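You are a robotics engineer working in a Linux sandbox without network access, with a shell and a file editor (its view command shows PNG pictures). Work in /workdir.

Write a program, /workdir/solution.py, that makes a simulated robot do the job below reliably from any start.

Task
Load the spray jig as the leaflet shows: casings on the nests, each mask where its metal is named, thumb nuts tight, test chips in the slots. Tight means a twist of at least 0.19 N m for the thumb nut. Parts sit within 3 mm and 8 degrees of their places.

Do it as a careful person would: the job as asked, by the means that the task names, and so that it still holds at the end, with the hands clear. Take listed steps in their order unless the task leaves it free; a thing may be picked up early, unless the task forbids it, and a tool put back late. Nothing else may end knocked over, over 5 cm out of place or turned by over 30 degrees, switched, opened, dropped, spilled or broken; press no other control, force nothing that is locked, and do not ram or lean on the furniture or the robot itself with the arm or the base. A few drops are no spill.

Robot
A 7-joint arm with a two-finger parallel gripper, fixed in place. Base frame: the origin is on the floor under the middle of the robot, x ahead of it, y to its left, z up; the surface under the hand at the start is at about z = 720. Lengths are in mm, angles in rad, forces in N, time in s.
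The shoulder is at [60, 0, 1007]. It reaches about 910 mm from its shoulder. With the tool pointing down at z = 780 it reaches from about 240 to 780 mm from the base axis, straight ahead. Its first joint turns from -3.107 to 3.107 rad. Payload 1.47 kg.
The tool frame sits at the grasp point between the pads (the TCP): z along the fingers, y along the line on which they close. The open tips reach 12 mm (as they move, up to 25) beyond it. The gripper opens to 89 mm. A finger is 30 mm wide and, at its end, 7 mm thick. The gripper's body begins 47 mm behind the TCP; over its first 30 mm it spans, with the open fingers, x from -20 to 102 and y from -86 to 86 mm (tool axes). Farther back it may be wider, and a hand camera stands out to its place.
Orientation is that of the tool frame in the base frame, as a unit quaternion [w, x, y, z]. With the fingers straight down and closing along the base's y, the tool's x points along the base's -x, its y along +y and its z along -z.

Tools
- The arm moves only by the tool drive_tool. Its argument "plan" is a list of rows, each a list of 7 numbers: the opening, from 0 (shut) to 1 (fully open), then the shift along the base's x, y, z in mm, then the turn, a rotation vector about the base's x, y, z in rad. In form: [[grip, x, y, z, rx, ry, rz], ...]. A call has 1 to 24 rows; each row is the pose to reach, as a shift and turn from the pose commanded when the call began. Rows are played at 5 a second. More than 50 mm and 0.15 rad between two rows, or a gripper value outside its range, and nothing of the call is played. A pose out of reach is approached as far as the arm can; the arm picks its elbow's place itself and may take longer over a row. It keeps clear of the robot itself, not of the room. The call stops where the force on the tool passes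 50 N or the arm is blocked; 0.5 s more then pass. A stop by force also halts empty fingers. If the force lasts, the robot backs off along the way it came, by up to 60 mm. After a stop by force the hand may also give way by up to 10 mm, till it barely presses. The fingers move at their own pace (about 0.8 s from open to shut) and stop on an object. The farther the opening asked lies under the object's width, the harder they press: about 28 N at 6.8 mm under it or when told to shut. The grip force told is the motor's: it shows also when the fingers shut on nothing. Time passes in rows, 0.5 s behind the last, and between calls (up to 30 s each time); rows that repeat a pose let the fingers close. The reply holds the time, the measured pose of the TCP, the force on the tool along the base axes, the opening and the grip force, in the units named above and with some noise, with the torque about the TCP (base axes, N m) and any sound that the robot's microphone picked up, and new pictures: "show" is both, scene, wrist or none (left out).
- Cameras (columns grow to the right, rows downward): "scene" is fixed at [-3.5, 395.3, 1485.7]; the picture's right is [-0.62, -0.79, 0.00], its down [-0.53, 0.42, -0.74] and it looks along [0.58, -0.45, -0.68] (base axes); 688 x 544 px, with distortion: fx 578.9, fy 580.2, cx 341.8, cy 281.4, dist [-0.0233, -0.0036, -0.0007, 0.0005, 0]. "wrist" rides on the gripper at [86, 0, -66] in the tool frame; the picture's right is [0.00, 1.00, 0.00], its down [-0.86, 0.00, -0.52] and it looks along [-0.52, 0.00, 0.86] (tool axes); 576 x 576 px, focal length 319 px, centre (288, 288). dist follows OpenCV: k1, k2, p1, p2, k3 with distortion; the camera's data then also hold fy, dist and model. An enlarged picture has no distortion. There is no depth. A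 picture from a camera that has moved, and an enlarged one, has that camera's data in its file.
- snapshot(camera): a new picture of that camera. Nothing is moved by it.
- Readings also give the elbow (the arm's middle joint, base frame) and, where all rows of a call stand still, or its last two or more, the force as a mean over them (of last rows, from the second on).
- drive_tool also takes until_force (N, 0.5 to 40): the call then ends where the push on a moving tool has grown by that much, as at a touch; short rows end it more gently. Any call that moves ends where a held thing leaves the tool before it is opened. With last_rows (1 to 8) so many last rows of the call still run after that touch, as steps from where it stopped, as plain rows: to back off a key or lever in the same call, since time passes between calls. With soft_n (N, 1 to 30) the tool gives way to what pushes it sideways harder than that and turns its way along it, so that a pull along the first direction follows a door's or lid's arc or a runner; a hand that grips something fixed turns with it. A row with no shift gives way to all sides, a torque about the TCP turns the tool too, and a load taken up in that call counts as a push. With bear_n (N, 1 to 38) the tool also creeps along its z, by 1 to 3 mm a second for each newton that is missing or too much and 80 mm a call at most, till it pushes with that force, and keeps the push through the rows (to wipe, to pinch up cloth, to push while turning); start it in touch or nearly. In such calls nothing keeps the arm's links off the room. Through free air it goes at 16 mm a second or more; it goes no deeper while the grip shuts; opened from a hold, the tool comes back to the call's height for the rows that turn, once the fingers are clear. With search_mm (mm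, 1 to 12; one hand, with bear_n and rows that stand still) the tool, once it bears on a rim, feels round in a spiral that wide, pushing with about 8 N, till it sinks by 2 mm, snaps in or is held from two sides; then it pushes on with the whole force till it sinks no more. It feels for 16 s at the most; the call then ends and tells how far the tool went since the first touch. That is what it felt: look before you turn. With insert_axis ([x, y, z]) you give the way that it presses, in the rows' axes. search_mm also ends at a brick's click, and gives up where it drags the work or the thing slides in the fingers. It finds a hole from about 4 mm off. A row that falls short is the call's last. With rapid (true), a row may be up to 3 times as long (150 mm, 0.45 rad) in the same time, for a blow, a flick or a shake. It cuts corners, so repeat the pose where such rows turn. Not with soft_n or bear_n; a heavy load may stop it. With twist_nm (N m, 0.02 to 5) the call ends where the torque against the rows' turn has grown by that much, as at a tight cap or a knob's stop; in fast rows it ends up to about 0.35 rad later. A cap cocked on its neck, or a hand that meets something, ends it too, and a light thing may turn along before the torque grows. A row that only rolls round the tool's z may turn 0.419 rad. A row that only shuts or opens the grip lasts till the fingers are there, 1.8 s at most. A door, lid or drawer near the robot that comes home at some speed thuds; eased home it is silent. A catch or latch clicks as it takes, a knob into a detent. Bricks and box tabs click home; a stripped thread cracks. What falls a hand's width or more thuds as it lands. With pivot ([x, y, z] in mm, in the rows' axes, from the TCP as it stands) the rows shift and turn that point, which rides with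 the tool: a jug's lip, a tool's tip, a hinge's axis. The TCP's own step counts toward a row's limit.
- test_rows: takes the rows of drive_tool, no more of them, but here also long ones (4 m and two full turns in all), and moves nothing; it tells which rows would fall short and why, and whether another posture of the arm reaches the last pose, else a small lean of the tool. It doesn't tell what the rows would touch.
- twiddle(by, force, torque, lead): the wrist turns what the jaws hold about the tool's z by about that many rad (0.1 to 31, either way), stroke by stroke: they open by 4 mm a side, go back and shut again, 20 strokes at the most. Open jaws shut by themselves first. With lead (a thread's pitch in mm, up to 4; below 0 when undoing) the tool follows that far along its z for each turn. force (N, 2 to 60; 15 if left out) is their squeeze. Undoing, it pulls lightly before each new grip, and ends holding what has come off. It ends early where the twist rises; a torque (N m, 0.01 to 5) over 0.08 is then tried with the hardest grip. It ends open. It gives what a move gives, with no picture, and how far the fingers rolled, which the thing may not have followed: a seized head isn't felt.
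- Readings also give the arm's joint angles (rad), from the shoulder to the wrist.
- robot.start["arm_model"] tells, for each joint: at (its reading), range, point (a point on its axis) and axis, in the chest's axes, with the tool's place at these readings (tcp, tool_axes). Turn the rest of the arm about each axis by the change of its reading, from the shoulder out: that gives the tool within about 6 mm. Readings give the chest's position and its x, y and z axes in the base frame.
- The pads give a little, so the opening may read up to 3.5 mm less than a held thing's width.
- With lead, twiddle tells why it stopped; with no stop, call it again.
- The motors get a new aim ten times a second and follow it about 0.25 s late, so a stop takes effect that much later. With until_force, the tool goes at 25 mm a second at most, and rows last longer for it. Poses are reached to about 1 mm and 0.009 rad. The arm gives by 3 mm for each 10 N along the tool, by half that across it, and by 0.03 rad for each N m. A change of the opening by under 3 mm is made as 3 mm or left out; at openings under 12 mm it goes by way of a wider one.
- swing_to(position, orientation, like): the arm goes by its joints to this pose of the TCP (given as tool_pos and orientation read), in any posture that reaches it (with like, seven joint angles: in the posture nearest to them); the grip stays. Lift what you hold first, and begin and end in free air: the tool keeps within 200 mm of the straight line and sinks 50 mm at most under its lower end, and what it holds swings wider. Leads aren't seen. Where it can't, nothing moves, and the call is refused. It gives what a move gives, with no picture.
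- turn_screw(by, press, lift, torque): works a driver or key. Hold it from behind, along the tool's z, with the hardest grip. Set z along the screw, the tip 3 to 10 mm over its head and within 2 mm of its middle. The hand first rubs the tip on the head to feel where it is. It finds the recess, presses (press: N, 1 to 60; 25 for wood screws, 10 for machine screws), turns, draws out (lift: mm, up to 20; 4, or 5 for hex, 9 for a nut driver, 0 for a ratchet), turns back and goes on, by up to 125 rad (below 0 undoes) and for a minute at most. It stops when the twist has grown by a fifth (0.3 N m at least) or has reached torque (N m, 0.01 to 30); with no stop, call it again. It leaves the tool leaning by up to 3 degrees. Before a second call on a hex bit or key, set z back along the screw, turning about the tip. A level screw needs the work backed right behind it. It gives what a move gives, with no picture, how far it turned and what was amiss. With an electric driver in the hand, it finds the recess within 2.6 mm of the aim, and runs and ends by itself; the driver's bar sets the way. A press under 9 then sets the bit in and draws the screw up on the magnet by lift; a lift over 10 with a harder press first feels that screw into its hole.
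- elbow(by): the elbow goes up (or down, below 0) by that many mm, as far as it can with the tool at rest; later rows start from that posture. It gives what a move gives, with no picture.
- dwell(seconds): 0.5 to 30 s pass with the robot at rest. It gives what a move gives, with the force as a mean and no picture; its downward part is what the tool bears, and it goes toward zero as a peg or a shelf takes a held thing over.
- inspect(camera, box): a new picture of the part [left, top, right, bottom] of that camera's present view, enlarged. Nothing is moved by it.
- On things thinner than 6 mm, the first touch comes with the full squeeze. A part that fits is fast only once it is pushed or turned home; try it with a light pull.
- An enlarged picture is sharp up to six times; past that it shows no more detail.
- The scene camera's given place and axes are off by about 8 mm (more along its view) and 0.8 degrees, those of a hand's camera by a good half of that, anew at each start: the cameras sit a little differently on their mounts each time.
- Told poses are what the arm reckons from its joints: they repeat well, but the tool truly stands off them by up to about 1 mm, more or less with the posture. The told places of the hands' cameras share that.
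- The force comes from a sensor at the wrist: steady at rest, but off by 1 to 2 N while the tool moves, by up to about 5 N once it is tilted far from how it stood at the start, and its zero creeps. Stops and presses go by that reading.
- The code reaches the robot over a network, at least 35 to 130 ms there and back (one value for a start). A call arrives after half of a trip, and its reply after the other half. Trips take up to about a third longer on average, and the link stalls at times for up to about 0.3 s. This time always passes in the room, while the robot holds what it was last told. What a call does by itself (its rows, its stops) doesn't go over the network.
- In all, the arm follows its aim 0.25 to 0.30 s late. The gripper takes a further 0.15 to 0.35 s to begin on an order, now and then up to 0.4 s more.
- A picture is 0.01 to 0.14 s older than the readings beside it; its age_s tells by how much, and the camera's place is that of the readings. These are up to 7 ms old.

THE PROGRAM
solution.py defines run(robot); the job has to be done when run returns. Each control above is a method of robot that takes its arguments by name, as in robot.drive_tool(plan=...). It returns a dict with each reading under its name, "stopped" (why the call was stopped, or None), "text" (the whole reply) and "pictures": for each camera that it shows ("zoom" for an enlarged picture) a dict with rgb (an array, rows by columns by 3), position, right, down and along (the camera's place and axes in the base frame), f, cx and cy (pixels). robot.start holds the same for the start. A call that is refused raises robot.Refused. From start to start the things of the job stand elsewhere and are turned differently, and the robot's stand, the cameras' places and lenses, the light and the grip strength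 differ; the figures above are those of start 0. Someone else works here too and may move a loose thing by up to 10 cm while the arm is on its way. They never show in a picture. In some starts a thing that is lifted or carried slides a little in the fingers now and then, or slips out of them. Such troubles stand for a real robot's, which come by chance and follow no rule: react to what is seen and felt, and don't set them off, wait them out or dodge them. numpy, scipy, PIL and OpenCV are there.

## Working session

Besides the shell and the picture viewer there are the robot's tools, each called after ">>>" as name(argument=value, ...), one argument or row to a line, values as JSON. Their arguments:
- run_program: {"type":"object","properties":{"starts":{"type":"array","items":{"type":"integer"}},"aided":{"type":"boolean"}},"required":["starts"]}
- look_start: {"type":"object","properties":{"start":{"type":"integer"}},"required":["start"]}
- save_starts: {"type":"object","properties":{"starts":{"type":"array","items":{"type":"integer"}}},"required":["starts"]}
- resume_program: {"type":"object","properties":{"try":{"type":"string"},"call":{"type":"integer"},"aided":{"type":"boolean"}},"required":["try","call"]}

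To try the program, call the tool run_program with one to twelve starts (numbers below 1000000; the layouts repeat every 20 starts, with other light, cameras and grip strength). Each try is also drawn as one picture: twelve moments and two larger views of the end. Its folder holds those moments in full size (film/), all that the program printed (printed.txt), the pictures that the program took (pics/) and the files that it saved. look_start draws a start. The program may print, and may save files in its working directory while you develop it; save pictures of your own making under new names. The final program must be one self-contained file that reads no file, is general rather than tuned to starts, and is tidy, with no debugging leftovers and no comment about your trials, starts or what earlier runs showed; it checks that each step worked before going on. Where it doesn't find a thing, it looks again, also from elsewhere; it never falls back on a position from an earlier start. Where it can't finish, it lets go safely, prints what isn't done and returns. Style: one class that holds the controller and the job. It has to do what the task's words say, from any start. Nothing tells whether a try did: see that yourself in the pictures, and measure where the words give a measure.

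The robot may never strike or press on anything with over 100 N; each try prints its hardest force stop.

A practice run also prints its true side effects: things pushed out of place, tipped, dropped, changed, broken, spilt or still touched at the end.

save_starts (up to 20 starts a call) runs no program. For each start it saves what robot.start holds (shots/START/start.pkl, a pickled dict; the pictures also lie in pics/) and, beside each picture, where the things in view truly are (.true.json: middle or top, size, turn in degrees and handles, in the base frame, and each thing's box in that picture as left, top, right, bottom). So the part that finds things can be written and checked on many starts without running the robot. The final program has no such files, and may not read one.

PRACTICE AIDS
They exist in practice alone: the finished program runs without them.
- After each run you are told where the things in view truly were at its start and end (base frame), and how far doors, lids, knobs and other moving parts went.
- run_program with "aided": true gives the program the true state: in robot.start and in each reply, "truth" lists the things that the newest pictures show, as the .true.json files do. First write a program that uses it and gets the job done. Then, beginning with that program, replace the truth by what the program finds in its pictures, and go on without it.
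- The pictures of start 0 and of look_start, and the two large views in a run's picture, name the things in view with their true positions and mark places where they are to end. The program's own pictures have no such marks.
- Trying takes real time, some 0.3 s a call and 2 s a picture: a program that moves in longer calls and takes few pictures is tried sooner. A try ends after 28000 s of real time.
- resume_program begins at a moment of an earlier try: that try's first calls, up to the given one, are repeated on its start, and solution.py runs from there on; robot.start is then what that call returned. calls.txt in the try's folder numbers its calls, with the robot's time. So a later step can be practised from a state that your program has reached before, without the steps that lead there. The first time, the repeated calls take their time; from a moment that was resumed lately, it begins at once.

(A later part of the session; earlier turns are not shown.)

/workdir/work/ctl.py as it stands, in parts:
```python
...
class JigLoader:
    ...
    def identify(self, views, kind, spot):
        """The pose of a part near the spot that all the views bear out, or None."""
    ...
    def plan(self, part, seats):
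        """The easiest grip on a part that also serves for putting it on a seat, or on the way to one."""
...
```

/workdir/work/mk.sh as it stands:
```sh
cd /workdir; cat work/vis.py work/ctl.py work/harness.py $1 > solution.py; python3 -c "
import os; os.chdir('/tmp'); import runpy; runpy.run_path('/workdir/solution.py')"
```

```bash
cd /workdir; cat > work/ev.sh <<'EOF'
for d in "$@"; do echo "== $d"; grep -E "FORCED|##|roll_over|push_clear|SHORT|STOP|swing|set_aside|REFUSED|identify.*None|plan.*c [2-9]|lower_in False" runs/$d/log.txt | sed 's/  */ /g; s/Trying again: //' | cut -c1-${W:-190}; done
EOF
sh work/ev.sh 033_start116 033_start119
```

```text
== 033_start116
28/15 swing [-2.543, 0.305, 2.283, 2.506, -0.251, 0.314, -0.08] -> [-0.393, -0.037, 0.215, 2.176, 0.082, 0.705, -0.229]
47/27 swing [-0.284, 0.007, 0.611, 2.145, -0.148, 0.707, 0.424] -> [-0.508, -0.045, 0.304, 2.203, 0.115, 0.693, -0.281]
87/35 swing [-0.377, 0.389, 0.848, 1.707, -0.311, 1.185, -0.906] -> [-0.44, -0.044, 0.234, 2.204, 0.117, 0.688, -0.283]
FORCED casing [ 635.2 -177.9 785.3 -1.8 3.1 141.3]
## forced drop
FORCED casing [ 667.1 -191.9 784.3 -0.4 0.5 -174.5]
## forced drop
## the casing was set down to be gripped anew
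254/132 plan casing [ 494.6 -238.1 735.4 -180. -0. 29.7] -> [ 495.1 -238.1 745.4 180. 64.3 -0. ] c 4.3 32 [-8.5 0. -2. ] in [-3.9 0. 27.6] head/lean [(0.52, 0.72), (0.0, -0.4)]
278/148 roll_over [ 541.8 -237.8 762.7 179.9 1.7 2.5] [-0.7, 0.0, 1.0] 31.3 [-0.307, 0.541, -0.155, 1.937, 0.099, 0.696, -0.562]
## the casing was set down to be gripped anew
FORCED casing [647.4 -64.3 800.3 31.6 -42.4 -50.3]
## forced drop
361/201 swing [-0.033, 0.124, 0.089, 2.484, 0.374, -0.454, -0.241] -> [-0.227, -0.045, 0.023, 2.206, 0.096, 0.684, -0.267]
## the casing was set down to be gripped anew
430/237 plan casing [ 625.1 144.2 735.4 180. 0. -150. ] -> [ 625.4 144.2 745.4 180. 64.3 -120. ] c 4.0 32 [-8.5 0. -2. ] in [-4.4 0. 25.1] head/lean [(0.52, -0.32), (1.05, 0.8)]
## the fingers did not close on the casing
466/256 plan casing [ 538. 152.5 735.4 180. -0. -150.4] -> [ 589.9 144.2 745.4 -180. 64.3 150. ] c 4.0 32 [-8.5 0. -2. ] in [-7.8 -0. 24.5] head/lean [(0.52, -0.24), (-0.52, 0.88)]
492/272 roll_over [ 554.4 166.3 764.1 -179.9 -6.5 -29.9] [0.1, 0.5, 3.6] 31.3 [0.628, 0.468, -0.283, 2.11, 0.079, 0.506, 0.834]
## the casing was set down to be gripped anew
518/285 swing [0.585, -0.25, -0.311, 2.494, -0.199, 0.436, 0.185] -> [-0.255, -0.044, 0.051, 2.203, 0.098, 0.688, -0.269]
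STOP [684.1, 29.5, 858.8] [0.2, 0.1, 0.6] stopped in row 10: the held thing left the tool; the commanded pose is now the measured one
## the casing slipped out of the fingers
## the casing was set down to be gripped anew
632/361 plan casing [ 660.3 143.8 735.4 -180. 0. -59.3] -> [ 661. 144.2 745.4 180. 64.3 -120. ] c 4.5 32 [-8.5 0. -2. ] in [-4.4 0. 25.1] head/lean [(2.11, -0.32), (1.05, 0.8)]
663/379 roll_over [638.2 106.5 761.1 179.8 -5. 59.1] [0.1, -0.4, 0.2] 31.6 [0.044, 0.637, 0.134, 1.799, -0.023, 0.651, -0.864]
## the casing was set down to be gripped anew
## The jig is loaded.
== 033_start119
24/13 swing [0.38, 0.438, -0.653, 1.585, 0.279, 1.21, 1.073] -> [-0.129, -0.007, -0.075, 2.143, 0.089, 0.71, -0.262]
FORCED casing [ 638.2 -248.8 784.1 -0.9 2.1 155.2]
## forced drop
## the casing was set down to be gripped anew
178/83 plan casing [ 494.9 -249.6 734.8 -180. 0. 30. ] -> [ 495.3 -249.9 744.9 180. 64.3 -0. ] c 4.2 32 [-8.5 0. -2. ] in [-3.9 -0. 27.6] head/lean [(0.52, 0.72), (-0.0, -0.4)]
205/99 roll_over [ 540.7 -249.7 761. 179.7 1.7 0.8] [-0.4, -0.6, 0.7] 31.2 [-0.087, 0.595, -0.415, 1.913, 0.321, 0.726, -0.702]
## the casing was set down to be gripped anew
220/108 swing [0.36, 0.115, -0.873, 1.979, 0.101, 1.082, 1.012] -> [0.12, -0.035, -0.319, 2.155, 0.07, 0.726, -0.246]
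FORCED casing [664.8 -9.8 795.3 -18.6 28.7 173.1]
## forced drop
296/154 swing [0.635, 0.574, -0.833, 1.477, 0.433, 1.279, 0.867] -> [-0.096, -0.033, -0.105, 2.157, 0.084, 0.724, -0.255]
## the casing was set down to be gripped anew
362/192 plan casing [ 637.6 144.9 734.8 -180. 0. -30. ] -> [ 637.4 144.8 744.9 -180. 64.3 -30. ] c 4.2 32 [-8.5 0. -2. ] in [-3.9 0. 27.6] head/lean [(-0.52, 0.72), (-0.52, -0.4)]
388/208 roll_over [ 677.9 121.3 762.3 -179.8 1.7 -29.2] [-0.7, 0.2, 0.9] 31.6 [0.387, 0.824, -0.267, 1.464, 0.276, 0.911, 0.539]
## the casing was set down to be gripped anew
FORCED casing [ 618.5 -221.5 784.1 1.5 -1.8 -49.6]
## forced drop
478/263 swing [0.192, 0.504, -0.693, 1.511, 0.332, 1.243, 0.899] -> [-0.119, -0.031, -0.082, 2.152, 0.089, 0.728, -0.264]
484/267 plan casing [ 585.7 -213.2 750.3 166.3 -14.3 136.6] -> [ 495.3 -249.9 734.8 180. 0. 120. ] c 3.4 35.5 [ 0.3 -4.8 -2. ] in [16.5 -2.1 22.9] head/lean [(0.27, -0.0), (0.0, -0.08)]
## the casing was set down to be gripped anew
544/299 plan casing [ 494.9 -250. 734.8 -180. 0. 120.1] -> [ 495.3 -249.9 744.9 180. 64.3 90. ] c 4.2 32 [-8.5 0. -2. ] in [-1.1 -0. 25.7] head/lean [(-1.05, -0.4), (-1.57, 0.72)]
571/315 roll_over [ 495.8 -203.6 762.4 -179.9 -3.6 -90.7] [0.4, 0.1, 2.1] 31.6 [0.066, 0.422, -0.476, 2.222, 0.258, 0.531, 0.991]
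## the casing was set down to be gripped anew
FORCED casing [ 647.9 -218.8 786.3 3.3 -4.8 -46.3]
## forced drop
681/373 push_clear [ 642.6 -221.9 748.1 12.7 6.7 -28.3] [ 602. -221.4 766.4 180. 0.1 -0.1]
## the casing had to be pushed clear to be gripped
717/387 push_clear [ 642.8 -221.1 748.3 11.7 6.7 -28.5] [ 601.8 -221.5 766.2 179.9 -0. -0.2]
## the casing had to be pushed clear to be gripped
753/401 push_clear [ 625.5 -220.9 748.5 11.8 6.3 -28.1] [ 655.8 -220.8 765.8 179.9 -0.2 0.1]
## the casing had to be pushed clear to be gripped
790/415 push_clear [ 622.3 -221.9 748.2 12.5 7.1 -30.3] [ 659.3 -222.3 763.7 179.9 -0.2 0.1]
## the casing had to be pushed clear to be gripped
826/429 push_clear [ 622. -221.7 747.6 9.6 4.9 -30.6] [ 658.8 -222.4 764.2 -179.9 0. 0. ]
## the casing had to be pushed clear to be gripped
861/443 push_clear [ 622.3 -222.1 748.2 10.8 7.1 -30.8] [ 659. -222.7 763.6 -179.9 0. -0.2]
## the casing had to be pushed clear to be gripped
877/452 plan casing [ 624.5 -222.7 749.5 9.4 -5.3 -33.1] -> [ 495.3 -249.9 739. 25.3 13.9 66.5] c 6.9 35.5 [ 0.3 -4.8 -2. ] in [-12.8 -2.1 19.6] head/lean [(-1.63, 0.86), (0.06, 0.48)]
STOP [617.5, -215.0, 799.8] [-1.1, 0.1, 0.1] stopped in row 3: the held thing left the tool; the commanded pose is now the measured one
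## the casing slipped out of the fingers
910/466 swing [1.004, 1.201, -1.517, 1.885, 0.511, 0.77, 1.204] -> [-0.168, -0.033, -0.033, 2.154, 0.091, 0.728, -0.26]
942/477 push_clear [ 560.2 -226.1 750.9 90.4 30. -0.4] [ 562.4 -226. 782.5 -179.9 -0.3 -0. ]
## the casing had to be pushed clear to be gripped
966/488 plan casing [ 549.5 -230.2 746.5 89. -29.7 4.7] -> [ 602.3 -104.6 749.7 0. 0. 179.9] c 3.9 35.5 [ 0.3 4.8 -2. ] in [-8.7 -2.1 25.7] head/lean [(-1.5, -0.32), (1.05, 1.24)]
1008/513 swing [-1.768, 1.569, 1.583, 1.997, -0.428, 0.859, -1.29] -> [-0.456, -0.03, 0.251, 2.15, 0.101, 0.731, -0.269]
## The jig is loaded.
```

```bash
cd /workdir && awk '/FORCED casing \[ 647.9/{f=1} f' runs/033_start119/log.txt | sed 's/  */ /g' | cut -c1-170 | grep -v "^@\|follow\|laid\|search_near" | head -48; sh work/ev.sh 033_start117 033_start120 | grep -v swing
```

```text
FORCED casing [ 647.9 -218.8 786.3 3.3 -4.8 -46.3]
## Trying again: forced drop
662/368 identify casing [ 648. -219. 737.] [ 639.4 -221.4 748.4 12.7 6.7 -28.3] [0.98 0.78 0.7 0.68 0.67 0.63]
680/372 feel_to [-89.74 -0.43 -0.21] [-1.2, 0.9, 0.6]
681/373 push_clear [ 642.6 -221.9 748.1 12.7 6.7 -28.3] [ 602. -221.4 766.4 180. 0.1 -0.1]
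## Trying again: the casing had to be pushed clear to be gripped
698/382 identify casing [ 643. -222. 737.] [ 639.6 -221.4 748.6 11.7 6.7 -28.5] [0.98 0.97 0.7 0.69 0.68 0.6 ]
716/386 feel_to [-90.03 0.33 -0.62] [-0.7, 0.4, 0.3]
717/387 push_clear [ 642.8 -221.1 748.3 11.7 6.7 -28.5] [ 601.8 -221.5 766.2 179.9 -0. -0.2]
## Trying again: the casing had to be pushed clear to be gripped
733/396 identify casing [ 643. -221. 737.] [ 639.4 -221.4 748.1 11.8 6.3 -28.1] [0.98 0.78 0.77 0.73 0.66 0.65]
752/400 feel_to [98.28 0.65 1.06] [0.6, 1.4, 0.1]
753/401 push_clear [ 625.5 -220.9 748.5 11.8 6.3 -28.1] [ 655.8 -220.8 765.8 179.9 -0.2 0.1]
## Trying again: the casing had to be pushed clear to be gripped
770/410 identify casing [ 626. -221. 737.] [ 624.6 -222.2 747.5 12.5 7.1 -30.3] [0.94 0.93 0.92 0.66 0.63 0.6 ]
788/414 feel_to [101.37 0.22 0.72] [0.5, 0.7, -0.3]
790/415 push_clear [ 622.3 -221.9 748.2 12.5 7.1 -30.3] [ 659.3 -222.3 763.7 179.9 -0.2 0.1]
## Trying again: the casing had to be pushed clear to be gripped
806/424 identify casing [ 622. -222. 737.] [ 624.6 -222.2 747.4 9.6 4.9 -30.6] [0.92 0.66 0.65 0.64 0.62 0.61]
825/428 feel_to [101.1 0.34 0.46] [1.0, 0.6, 0.2]
826/429 push_clear [ 622. -221.7 747.6 9.6 4.9 -30.6] [ 658.8 -222.4 764.2 -179.9 0. 0. ]
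## Trying again: the casing had to be pushed clear to be gripped
842/438 identify casing [ 622. -222. 737.] [ 624.7 -222.2 747.9 10.8 7.1 -30.8] [0.95 0.94 0.93 0.92 0.91 0.65]
860/442 feel_to [101.19 -0.08 0.03] [1.6, -0.1, -0.3]
861/443 push_clear [ 622.3 -222.1 748.2 10.8 7.1 -30.8] [ 659. -222.7 763.6 -179.9 0. -0.2]
## Trying again: the casing had to be pushed clear to be gripped
877/452 identify casing [ 622. -222. 737.] [ 624.5 -222.7 749.5 9.4 -5.3 -33.1] [0.85 0.65 0.64 0.63 0.61 0.6 ]
877/452 plan casing [ 624.5 -222.7 749.5 9.4 -5.3 -33.1] -> [ 495.3 -249.9 739. 25.3 13.9 66.5] c 6.9 35.5 [ 0.3 -4.8 -2. ] in [-12.8 -2.1 19.6] head/lean [(-1.63, 0.86),
891/455 see_again [-0.82 0.79 0. -0. 0. 0.84] [0.91 0.91]
899/460 pick op 30.4 9.2 err [ 1.09 0. 1.78 -0.15 0.22 0.17]
STOP [617.5, -215.0, 799.8] [-1.1, 0.1, 0.1] stopped in row 3: the held thing left the tool; the commanded pose is now the measured one
## Trying again: the casing slipped out of the fingers
910/466 swing [1.004, 1.201, -1.517, 1.885, 0.511, 0.77, 1.204] -> [-0.168, -0.033, -0.033, 2.154, 0.091, 0.728, -0.26]
922/472 identify casing [ 623. -224. 737.] [ 628.8 -226.2 748.5 90.4 30. -0.4] [0.94 0.74 0.73 0.72 0.71 0.7 ]
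941/476 feel_to [ 4.39 -0.3 3.12] [-0.1, 0.5, 1.5]
942/477 push_clear [ 560.2 -226.1 750.9 90.4 30. -0.4] [ 562.4 -226. 782.5 -179.9 -0.3 -0. ]
## Trying again: the casing had to be pushed clear to be gripped
958/486 identify casing [ 560. -226. 737.] [ 549.5 -230.2 746.5 89. -29.7 4.7] [1. 0.85 0.8 0.72 0.71 0.69]
966/488 sits True [-0.28 -0.34 -0.07 0.02 -1.05 1.12] [0.98]
966/488 sits True [-0.25 0.6 0.03 -0.35 -0.82 -0.37] [0.97]
966/488 sits True [ 0.57 -0.16 -0.25 0.39 -0.69 -0.11] [1.]
966/488 check_jig [-0.412, 0.017, 0.211, 2.456, 0.367, 0.241, -0.539]
966/488 plan casing [ 549.5 -230.2 746.5 89. -29.7 4.7] -> [ 602.3 -104.6 749.7 0. 0. 179.9] c 3.9 35.5 [ 0.3 4.8 -2. ] in [-8.7 -2.1 25.7] head/lean [(-1.5, -0.32), (1.0
971/490 see_again [-0.15 -0.27 0. -0. -0. 0.75] [0.99 0.99]
979/495 pick op 35.2 27.3 err [-0.18 0. 0.88 0.17 0.02 0.37]
994/504 see_in_hand [ 0.27 0.15 -0.15 0.45 -1.2 0.74] [1. 0.62 1. 0.92 1. ]
1000/508 feel_to [ 0.16 -0.49 3.83] [0.1, -0.1, -1.3]
1000/508 lower_in True [ 0.16 -0.49 1.33] [0.1, -0.1, -1.3]
== 033_start117
FORCED casing [ 656.2 -116.8 784.8 -2.8 4.9 131.8]
## forced drop
87/48 plan casing [ 683.6 -154.5 744.2 -180. -0. -63.4] -> [ 659.9 132.4 744.1 -180. 64.3 -30. ] c 4.2 32 [-8.5 0. -2. ] in [-4.5 -0. 29. ] head/lean [(-1.11, 0.8), (-0.52, -0.32)]
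126/69 roll_over [ 699.8 109.6 760.8 -179.7 0.1 -30.9] [-0.4, 1.4, 2.7] 31.4 [0.466, 0.911, -0.422, 1.367, 0.417, 0.949, 0.485]
## the casing was set down to be gripped anew
FORCED casing [ 582.2 -117.5 784.2 3.4 6.5 -135.6]
## forced drop
## the casing was set down to be gripped anew
281/161 plan casing [ 494.1 -239.7 734. 180. 0. -87.4] -> [ 492. -237.8 744.1 -180. 64.3 -30. ] c 4.3 32 [-8.5 0. -2. ] in [-3.9 0. 27.6] head/lean [(-1.53, 0.72), (-0.52, -0.4)]
309/177 roll_over [ 530.4 -261. 761.4 179.9 0.8 -33.2] [-2.6, -0.9, 3.5] 31.4 [-0.674, 0.543, 0.178, 1.944, -0.148, 0.682, 0.173]
## the casing was set down to be gripped anew
FORCED casing [714.8 -47.4 769.4 -0.8 -1.3 -2.7]
## forced drop
FORCED casing [ 586. 51.2 777.7 3.6 6.7 -150. ]
## forced drop
483/281 plan casing [ 581.5 86.2 734. 180. -0. -172.6] -> [ 588. 144.3 744.1 -180. 64.3 150. ] c 4.0 32 [-8.5 0. -2. ] in [-4.4 0. 25.1] head/lean [(0.13, -0.32), (-0.52, 0.8)]
510/298 roll_over [ 551.9 167.6 762.7 -179.5 -5.2 -30.1] [-0.6, 2.3, 4.0] 31.4 [0.209, 0.457, 0.134, 2.101, -0.244, 0.534, 1.059]
## the casing was set down to be gripped anew
600/358 plan casing [723.3 290.5 734. 0. 0. 8.4] -> [ 600.5 -20.4 748.7 0. 0. -179.6] c 2.0 35.5 [ 0.3 4.8 -2. ] in [-15.5 2.1 18. ] head/lean [(1.19, 0.32), (-2.09, 0.32)]
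STOP [486.2, 1.0, 765.8] [-0.2, 0.3, 0.2] stopped in row 20: the held thing left the tool; the commanded pose is now the measured one
## the casing slipped out of the fingers
## The jig is loaded.
== 033_start120
FORCED casing [ 590.4 -134. 785.4 -2.2 4.8 167.7]
## forced drop
FORCED casing [ 672.2 -14.8 787.3 -3.9 7. -174.9]
## forced drop
## the casing was set down to be gripped anew
233/135 plan casing [653.4 132.7 735.5 180. 0. -30.1] -> [ 653.8 132.2 745.6 -180. 64.3 -30. ] c 4.2 32 [-8.5 0. -2. ] in [-4.5 0. 29. ] head/lean [(-0.52, 0.8), (-0.52, -0.32)]
260/152 roll_over [ 692.6 110.4 763.1 -179.7 0.6 -31.3] [0.5, 1.7, 2.6] 31.2 [0.482, 0.888, -0.435, 1.403, 0.428, 0.946, 0.483]
## the casing was set down to be gripped anew
FORCED casing [634.1 -55.8 785.2 0.3 -1. -38.3]
## forced drop
## the casing was set down to be gripped anew
414/244 plan casing [ 630.4 132.3 735.5 -180. 0. -59.8] -> [ 630.4 132.2 745.6 -180. 64.3 -30. ] c 4.4 32 [-8.5 0. -2. ] in [-3.9 0. 27.6] head/lean [(-1.04, 0.72), (-0.52, -0.4)]
441/261 roll_over [ 669.6 109.4 763.4 -179.9 1.8 -33. ] [-0.2, 1.2, 2.5] 31.2 [0.347, 0.784, -0.225, 1.524, 0.234, 0.883, 0.607]
## the casing was set down to be gripped anew
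FORCED casing [576.5 -3.8 784.2 3.9 -7.3 -17.4]
## forced drop
## The jig is loaded.
```

```bash
cd /workdir && cp work/ctl.py work/ctl_033.py; cp work/vis.py work/vis_033.py; (cat work/h_drop.py; echo "WHAT='nut'; DROPS=4; QUIET=1; SEED=3; LIMIT=22") > work/_x.py; sh work/mk.sh work/_x.py
```

```text
(no output)
```

>>> run_program(
  starts=[121,122,123,124],
)

```text
start 121: the program ran to its end; ended at 1232 s after 765 calls; force stops 0; side effects: none; picture: runs/034_start121/film.png
truly, at the start (base frame, mm): white casing middle [725.0, 290.0, 735.0], turned -82.0 degrees; white casing middle [725.0, 220.0, 735.0], turned -100.0 degrees; white casing middle [655.0, 290.0, 735.0], turned -87.0 degrees; white casing middle [655.0, 220.0, 735.0], turned 82.0 degrees; white casing middle [585.0, 290.0, 735.0], turned 95.0 degrees; white casing middle [585.0, 220.0, 735.0], turned 86.0 degrees; brass spray mask middle [665.0, -402.0, 739.0], turned -88.0 degrees; steel spray mask middle [665.0, -487.0, 739.0], turned -92.0 degrees; copper spray mask middle [665.0, -317.0, 739.0], turned -89.0 degrees; test chip middle [510.0, 280.0, 751.0], turned -90.0 degrees; test chip middle [510.0, 230.0, 751.0], turned -90.0 degrees; thumb nut middle [540.0, -315.0, 736.0], turned -90.0 degrees; thumb nut middle [540.0, -377.0, 736.0], turned -90.0 degrees; thumb nut middle [540.0, -439.0, 736.0], turned -90.0 degrees
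truly, at the end (base frame, mm): white casing middle [725.0, 290.0, 735.0], turned -82.0 degrees; white casing middle [725.0, 220.0, 735.0], turned -100.0 degrees; white casing middle [655.0, 290.0, 735.0], turned -87.0 degrees; white casing middle [655.0, 220.0, 735.0], turned 82.0 degrees; white casing middle [585.0, 290.0, 735.0], turned 95.0 degrees; white casing middle [585.0, 220.0, 735.0], turned 86.0 degrees; brass spray mask middle [631.0, -20.0, 749.0], turned -90.0 degrees; steel spray mask middle [630.0, -105.0, 749.0], turned -90.0 degrees; copper spray mask middle [630.0, -190.0, 749.0], turned -90.0 degrees; test chip middle [510.0, 280.0, 751.0], turned -90.0 degrees; test chip middle [510.0, 230.0, 751.0], turned -90.0 degrees; thumb nut middle [630.0, -190.0, 774.0], turned 116.0 degrees; thumb nut middle [491.0, -299.0, 736.0], turned -125.0 degrees; thumb nut middle [540.0, -439.0, 736.0], turned -90.0 degrees; spray jig middle [625.0, -105.0, 747.0], turned -90.0 degrees; spray jig board middle [625.0, -95.0, 733.0], turned -90.0 degrees
Giving up: the thumb nut was set down to be gripped anew
Not done: thumb nut, thumb nut

start 122: the program ran to its end; ended at 811 s after 522 calls; force stops 0; side effects: none; picture: runs/034_start122/film.png
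truly, at the start (base frame, mm): white casing middle [725.0, 290.0, 735.0], turned -82.0 degrees; white casing middle [725.0, 220.0, 735.0], turned -100.0 degrees; white casing middle [655.0, 290.0, 735.0], turned -87.0 degrees; white casing middle [655.0, 220.0, 735.0], turned 82.0 degrees; white casing middle [585.0, 290.0, 735.0], turned 95.0 degrees; white casing middle [585.0, 220.0, 735.0], turned 86.0 degrees; brass spray mask middle [665.0, -402.0, 739.0], turned -88.0 degrees; steel spray mask middle [665.0, -487.0, 739.0], turned -92.0 degrees; copper spray mask middle [665.0, -317.0, 739.0], turned -89.0 degrees; test chip middle [510.0, 280.0, 751.0], turned -90.0 degrees; test chip middle [510.0, 230.0, 751.0], turned -90.0 degrees; thumb nut middle [540.0, -315.0, 736.0], turned -90.0 degrees; thumb nut middle [540.0, -377.0, 736.0], turned -90.0 degrees; thumb nut middle [540.0, -439.0, 736.0], turned -90.0 degrees
truly, at the end (base frame, mm): white casing middle [725.0, 290.0, 735.0], turned -82.0 degrees; white casing middle [725.0, 220.0, 735.0], turned -100.0 degrees; white casing middle [655.0, 290.0, 735.0], turned -87.0 degrees; white casing middle [655.0, 220.0, 735.0], turned 82.0 degrees; white casing middle [585.0, 290.0, 735.0], turned 95.0 degrees; white casing middle [585.0, 220.0, 735.0], turned 86.0 degrees; brass spray mask middle [629.0, -20.0, 749.0], turned -90.0 degrees; steel spray mask middle [630.0, -105.0, 749.0], turned -90.0 degrees; copper spray mask middle [630.0, -190.0, 749.0], turned -90.0 degrees; test chip middle [510.0, 280.0, 751.0], turned -90.0 degrees; test chip middle [510.0, 230.0, 751.0], turned -90.0 degrees; thumb nut middle [630.0, -190.0, 774.0], turned -129.0 degrees; thumb nut middle [630.0, -20.0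, 774.0], turned -173.0 degrees; thumb nut middle [630.0, -105.0, 774.0], turned -175.0 degrees; spray jig middle [625.0, -105.0, 747.0], turned -90.0 degrees; spray jig board middle [625.0, -95.0, 733.0], turned -90.0 degrees
The jig is loaded.

start 123: the program ran to its end; ended at 1523 s after 942 calls; force stops 0; side effects: none; picture: runs/034_start123/film.png
truly, at the start (base frame, mm): white casing middle [725.0, 290.0, 735.0], turned -82.0 degrees; white casing middle [725.0, 220.0, 735.0], turned -100.0 degrees; white casing middle [655.0, 290.0, 735.0], turned -87.0 degrees; white casing middle [655.0, 220.0, 735.0], turned 82.0 degrees; white casing middle [585.0, 290.0, 735.0], turned 95.0 degrees; white casing middle [585.0, 220.0, 735.0], turned 86.0 degrees; brass spray mask middle [665.0, -402.0, 739.0], turned -88.0 degrees; steel spray mask middle [665.0, -487.0, 739.0], turned -92.0 degrees; copper spray mask middle [665.0, -317.0, 739.0], turned -89.0 degrees; test chip middle [510.0, 280.0, 751.0], turned -90.0 degrees; test chip middle [510.0, 230.0, 751.0], turned -90.0 degrees; thumb nut middle [540.0, -315.0, 736.0], turned -90.0 degrees; thumb nut middle [540.0, -377.0, 736.0], turned -90.0 degrees; thumb nut middle [540.0, -439.0, 736.0], turned -90.0 degrees; spray jig board middle [625.0, -95.0, 733.0], turned -90.0 degrees; spray jig middle [625.0, -105.0, 747.0], turned -90.0 degrees
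truly, at the end (base frame, mm): white casing middle [725.0, 290.0, 735.0], turned -82.0 degrees; white casing middle [725.0, 220.0, 735.0], turned -100.0 degrees; white casing middle [655.0, 290.0, 735.0], turned -87.0 degrees; white casing middle [655.0, 220.0, 735.0], turned 82.0 degrees; white casing middle [585.0, 290.0, 735.0], turned 95.0 degrees; white casing middle [585.0, 220.0, 735.0], turned 86.0 degrees; brass spray mask middle [630.0, -20.0, 749.0], turned -90.0 degrees; steel spray mask middle [631.0, -104.0, 749.0], turned -90.0 degrees; copper spray mask middle [631.0, -190.0, 749.0], turned -90.0 degrees; test chip middle [510.0, 280.0, 751.0], turned -90.0 degrees; test chip middle [510.0, 230.0, 751.0], turned -90.0 degrees; thumb nut middle [573.0, -334.0, 736.0], turned -162.0 degrees; thumb nut middle [492.0, -393.0, 736.0], turned -134.0 degrees; thumb nut middle [540.0, -439.0, 736.0], turned -90.0 degrees; spray jig middle [625.0, -105.0, 747.0], turned -90.0 degrees; spray jig board middle [625.0, -95.0, 733.0], turned -90.0 degrees
Giving up: the thumb nut was set down to be gripped anew
Not done: thumb nut, thumb nut, thumb nut

start 124: the program ran to its end; ended at 980 s after 607 calls; force stops 0; side effects: none; picture: runs/034_start124/film.png
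truly, at the start (base frame, mm): white casing middle [725.0, 290.0, 735.0], turned -82.0 degrees; white casing middle [725.0, 220.0, 735.0], turned -100.0 degrees; white casing middle [655.0, 290.0, 735.0], turned -87.0 degrees; white casing middle [655.0, 220.0, 735.0], turned 82.0 degrees; white casing middle [585.0, 290.0, 735.0], turned 95.0 degrees; white casing middle [585.0, 220.0, 735.0], turned 86.0 degrees; brass spray mask middle [665.0, -402.0, 739.0], turned -88.0 degrees; steel spray mask middle [665.0, -487.0, 739.0], turned -92.0 degrees; copper spray mask middle [665.0, -317.0, 739.0], turned -89.0 degrees; test chip middle [510.0, 280.0, 751.0], turned -90.0 degrees; test chip middle [510.0, 230.0, 751.0], turned -90.0 degrees; thumb nut middle [540.0, -315.0, 736.0], turned -90.0 degrees; thumb nut middle [540.0, -377.0, 736.0], turned -90.0 degrees; thumb nut middle [540.0, -439.0, 736.0], turned -90.0 degrees; spray jig middle [625.0, -105.0, 747.0], turned -90.0 degrees; spray jig board middle [625.0, -95.0, 733.0], turned -90.0 degrees
truly, at the end (base frame, mm): brass spray mask middle [630.0, -20.0, 749.0], turned -90.0 degrees; steel spray mask middle [630.0, -106.0, 749.0], turned -90.0 degrees; copper spray mask middle [630.0, -191.0, 749.0], turned -90.0 degrees; thumb nut middle [630.0, -190.0, 774.0], turned -170.0 degrees; thumb nut middle [630.0, -105.0, 774.0], turned -67.0 degrees; thumb nut middle [630.0, -20.0, 774.0], turned -41.0 degrees; spray jig middle [625.0, -105.0, 747.0], turned -90.0 degrees; spray jig board middle [625.0, -95.0, 733.0], turned -90.0 degrees; leaflet middle [918.0, -86.0, 853.0], turned -89.0 degrees
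The jig is loaded.
```

```bash
cd /workdir; sh work/ev.sh 034_start121 034_start122 034_start123 034_start124 | grep -v swing
```

```text
== 034_start121
STOP [665.5, -316.6, 803.3] [-0.1, 0.1, -0.6] stopped in row 4: the held thing left the tool; the commanded pose is now the measured one
## the copper mask slipped out of the fingers
FORCED thumb nut [573.4 6.6 788.2 -35.5 -45.6 35.7]
## forced drop
230/145 plan thumb nut [ 536.9 3. 735.9 -180. -0. 47.5] -> [549.8 121.1 741.7 180. 74. 60. ] c 4.8 26 [0. 0. 2.] in [-10.4 0. 21.7] head/lean [(0.83, 0.96), (1.05, -0.33)]
## the thumb nut was set down to be gripped anew
281/177 plan thumb nut [551.2 121.2 740.6 -91.5 -62. 150.2] -> [549.8 121.1 738.6 -18.9 -17.9 66. ] c 4.6 26 [0. 0. 2.] in [-4.8 0. 22.4] head/lean [(1.03, 0.96), (0.55, -0.19)]
## the thumb nut was set down to be gripped anew
STOP [631.2, 39.5, 855.9] [0.1, 0.2, -0.5] stopped in row 5: the held thing left the tool; the commanded pose is now the measured one
## the thumb nut slipped out of the fingers
## the thumb nut was set down to be gripped anew
## the thumb nut was set down to be gripped anew
## the thumb nut was set down to be gripped anew
## the thumb nut was set down to be gripped anew
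## the thumb nut was set down to be gripped anew
## the thumb nut was set down to be gripped anew
## the thumb nut was set down to be gripped anew
## the thumb nut was set down to be gripped anew
## the thumb nut was set down to be gripped anew
## the thumb nut was set down to be gripped anew
## the thumb nut was set down to be gripped anew
## the thumb nut was set down to be gripped anew
## the thumb nut was set down to be gripped anew
972/602 plan thumb nut [ 608.1 121.2 735.9 -180. 0. -35.2] -> [ 608.5 121.1 741.7 -180. 74. -30. ] c 4.7 26 [0. 0. 2.] in [-10.4 -0. 21.7] head/lean [(-0.61, 0.96), (-0.52, -0.33)]
## the thumb nut was set down to be gripped anew
1016/630 plan thumb nut [ 607.4 120.7 740.1 91.3 -72.2 -121.6] -> [ 608.5 121.1 741.7 -180. -74. -120. ] c 3.2 26 [0. 0. 2.] in [ 2. 0. 23.8] head/lean [(-0.53, -0.0), (0.97, 0.27)]
## the thumb nut was set down to be gripped anew
1063/658 plan thumb nut [613.9 122.2 739.4 90.1 29.6 -28.3] -> [ 608.5 121.1 738.6 18.9 17.9 -114. ] c 4.4 26 [0. 0. 2.] in [-4.9 -0. 22.5] head/lean [(1.08, 0.96), (0.08, -0.17)]
## the thumb nut was set down to be gripped anew
FORCED thumb nut [ 557.5 -137.3 789.2 -45.8 -35.6 37.5]
## forced drop
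## the thumb nut was set down to be gripped anew
## Giving up: the thumb nut was set down to be gripped anew
## Not done: thumb nut, thumb nut
== 034_start122
FORCED thumb nut [ 699.5 -239.4 783.1 -9.3 -16.3 17.8]
## forced drop
## the thumb nut was set down to be gripped anew
234/156 plan thumb nut [ 593.4 -319.9 740.4 90.5 89.9 74.9] -> [ 596.6 -322.3 738.7 -0. 25.8 30. ] c 3.7 26 [0. 0. 2.] in [-4.9 0. 23.3] head/lean [(-0.27, -0.24), (0.52, 0.88)]
## the thumb nut was set down to be gripped anew
FORCED thumb nut [635.7 -32.2 792.3 18. -28.1 -19.2]
## forced drop
FORCED thumb nut [ 667.1 -203. 799.3 -0.2 -0.7 49.1]
## forced drop
## a thumb nut is off its place
## the thumb nut slipped out of the fingers
494/318 plan thumb nut [ 609.3 -101.9 772. -90.9 26.5 78.6] -> [ 492.7 -298.3 741.8 -112.1 42.8 89.2] c 3.2 26 [0. 0. 2.] in [ 2. -0. 23.6] head/lean [(-0.19, -0.08), (0.18, 0.19)]
## the thumb nut was set down to be gripped anew
545/350 plan thumb nut [ 497.3 -301.5 740.4 90. -0. -70.6] -> [ 492.7 -298.3 738.7 25.8 0. -120. ] c 3.6 26 [0. 0. 2.] in [-1.5 -0. 23.1] head/lean [(0.34, 0.72), (-0.52, -0.4)]
## the thumb nut was set down to be gripped anew
633/408 drive SHORT [ 0. 0. -5. -0. -0. 0.] [-0.065, 0.548, 0.033, 1.808, -0.024, 0.785, 1.037] [1.7, -0.1, -5.0] clock: 632.8 | tool_pos: [630.1, -19.9, 795.5] | orientation: [0.0, 0.864, -
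## the thumb nut is not as it was
## the thumb nut was set down to be gripped anew
FORCED thumb nut [612.1 -23.8 802.9 -14.2 -3.5 51.4]
## forced drop
## The jig is loaded.
== 034_start123
FORCED thumb nut [ 633.5 -220.6 784.5 -0.9 -0.2 12.3]
## forced drop
FORCED thumb nut [ 548.4 -24. 778.4 -1. 4. -142.9]
## forced drop
## the thumb nut was set down to be gripped anew
296/184 identify thumb nut [549. 132. 737.] None [0.8 0.77 0.76 0.75 0.74]
## the fingers did not close on the thumb nut
344/211 identify thumb nut [553. 133. 737.] None [0.82 0.81 0.8 0.79]
396/241 lower_in False [-0.37 -0.13 2.56] [0.2, 0.0, -0.1]
410/251 lower_in False [ 1.82 -0.55 -4.28] [0.1, -0.3, -0.1]
424/261 lower_in False [-0.58 -0.06 1.99] [0.4, 0.2, -0.1]
FORCED thumb nut [ 571.4 -238.8 798.5 -2. -6.4 14.3]
## forced drop
## a thumb nut is off its place
501/309 plan thumb nut [ 628.1 -183. 771.8 153.5 -10.9 -9.9] -> [ 491.7 -298.6 740.9 112.1 -42.8 -0.8] c 4.0 26 [0. 0. 2.] in [-4. -0. 19.1] head/lean [(-1.04, -0.08), (-1.32, 0.74)]
530/327 lower_in False [ 0.03 -0.01 6.06] [0.6, 0.4, 0.4]
## the thumb nut was set down to be gripped anew
## the thumb nut was set down to be gripped anew
612/372 plan thumb nut [ 491.4 -293.2 739.5 -82.7 -90. -174.2] -> [ 491.7 -298.6 737.8 0. -25.8 90. ] c 3.5 26 [0. 0. 2.] in [-4.8 0. 23.6] head/lean [(-1.34, -0.4), (-1.57, 0.72)]
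## the thumb nut was set down to be gripped anew
## the thumb nut was set down to be gripped anew
FORCED thumb nut [ 684.2 -156.7 788.1 -34.8 29.9 144.7]
## forced drop
750/456 identify thumb nut [ 684. -157. 737.] None [0.81 0.8 0.7 0.69 0.67 0.66]
## the thumb nut may be upside down
## the thumb nut was set down to be gripped anew
845/512 identify thumb nut [ 492. -287. 737.] None [0.81 0.74 0.73 0.72]
898/546 lower_in False [0.2 0.17 3.85] [0.1, 0.1, 0.6]
904/552 lower_in False [-0.78 0.22 6.08] [-0.1, 0.5, 0.4]
910/558 lower_in False [0.01 0.18 5.22] [-0.3, 0.0, 0.1]
916/564 lower_in False [-0.16 0.45 6.65] [0.2, 0.2, 0.0]
922/570 lower_in False [-0.28 -0.4 5.81] [0.3, 0.7, 0.7]
927/576 lower_in False [-0.37 0.1 8.01] [0.0, 0.0, 0.3]
933/582 lower_in False [ 0.13 -0.06 4.63] [0.3, -0.1, 0.2]
## the thumb nut has shifted in the fingers
946/593 set_aside [ 491.7 -286.2 740.2 19. 18. 6.4]
## the thumb nut was set down to be gripped anew
## the thumb nut was set down to be gripped anew
1064/660 identify thumb nut [ 492. -287. 737.] None [0.82 0.77 0.76]
## the thumb nut was set down to be gripped anew
1137/698 identify thumb nut [ 492. -394. 737.] None [0.81 0.8 0.78 0.77 0.76]
1198/736 lower_in False [-0.83 0.03 3.55] [-0.1, -0.2, 0.8]
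1204/742 lower_in False [0.07 0.2 5.49] [0.0, 0.0, 0.9]
1209/748 lower_in False [-0.04 -0.08 4.03] [0.4, 0.0, 0.6]
1214/754 lower_in False [-0.82 -0.45 4.77] [0.7, 0.2, 0.5]
1220/760 lower_in False [-0.44 0.81 4.3 ] [-0.6, 0.3, 0.6]
1226/766 lower_in False [ 0.09 -0.05 7.66] [0.6, -0.4, 0.4]
1230/772 lower_in False [ 0.3 -0.06 4.23] [0.3, -0.5, 0.7]
1236/778 lower_in False [-0.46 0.02 7.49] [0.3, -0.4, 0.3]
1241/784 lower_in False [0.55 0.07 3.33] [0.4, 0.0, 0.5]
1247/790 lower_in False [-1.42 0.49 4.48] [-0.2, -0.2, 0.4]
## the thumb nut does not go into its place
1260/799 set_aside [ 572.5 -334.5 738.7 18.9 18. 6.2]
## the thumb nut was set down to be gripped anew
## the thumb nut was set down to be gripped anew
## the thumb nut was set down to be gripped anew
## the thumb nut was set down to be gripped anew
## the thumb nut was set down to be gripped anew
## Giving up: the thumb nut was set down to be gripped anew
## Not done: thumb nut, thumb nut, thumb nut
== 034_start124
FORCED thumb nut [ 569.4 -134.6 777.6 -1.3 -2.1 42.5]
## forced drop
196/128 plan thumb nut [ 552.4 -132.6 739.8 -30.3 -33.2 50.2] -> [ 494.3 -287. 735.7 0. 0. 30. ] c 2.0 26 [0. 0. 2.] in [ 0.7 -0. 23.7] head/lean [(-0.03, 0.4), (-0.26, -0.36)]
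## the thumb nut was set down to be gripped anew
FORCED thumb nut [ 650.8 22.5 790.4 23.5 12.9 -116.4]
## forced drop
## the thumb nut is not as it was
351/226 drive SHORT [-0.1 0.1 -5. -0.16 -0.05 -0. ] [-0.04, 0.665, -0.339, 1.658, 0.271, 0.862, 0.506] [5.0, -1.7, -3.8] clock: 351.3 | tool_pos: [629.4, -189.3, 794.8] | orientation: [0.001
FORCED thumb nut [566.1 0.9 785.2 0.6 0.8 33.8]
## forced drop
## the thumb nut was set down to be gripped anew
## the thumb nut was set down to be gripped anew
494/312 plan thumb nut [ 554.1 130.7 735.7 -180. -0. 64.7] -> [553.7 131.4 741.5 180. 74. 60. ] c 4.8 26 [0. 0. 2.] in [-10.4 0. 21.7] head/lean [(1.13, 0.96), (1.05, -0.33)]
## the thumb nut was set down to be gripped anew
544/342 plan thumb nut [558.2 130.6 740. 89.4 89.9 -27.9] -> [ 553.7 131.4 738.3 -0. 25.8 -120. ] c 3.6 26 [0. 0. 2.] in [-1.5 0. 23.1] head/lean [(1.09, 0.72), (1.05, -0.4)]
## the thumb nut was set down to be gripped anew
FORCED thumb nut [668.5 -74. 801.9 -5.6 -9.6 34.8]
## forced drop
## the thumb nut was set down to be gripped anew
## the thumb nut was set down to be gripped anew
## the thumb nut was set down to be gripped anew
829/511 plan thumb nut [553.8 131.5 735.7 180. -0. 147.7] -> [ 553.7 131.4 741.5 -106. 0. 150. ] c 4.7 26 [0. 0. 2.] in [-10.4 0. 21.7] head/lean [(1.01, 0.96), (1.05, -0.33)]
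## the thumb nut was set down to be gripped anew
878/541 plan thumb nut [552.8 132.8 739.6 -91.2 -17.3 151.7] -> [553.7 131.4 738.3 -25.8 0. 90. ] c 4.7 26 [0. 0. 2.] in [-4.7 0. 23.3] head/lean [(1.07, 0.88), (0.24, -0.27)]
## the thumb nut was set down to be gripped anew
969/600 drive SHORT [-0.1 0.1 -5. -0.06 -0.1 -0. ] [0.094, 0.55, -0.145, 1.817, 0.108, 0.778, 0.988] [5.9, -0.5, -5.5] clock: 969.2 | tool_pos: [629.1, -19.9, 794.4] | orientation: [-0.001, 
## The jig is loaded.
```

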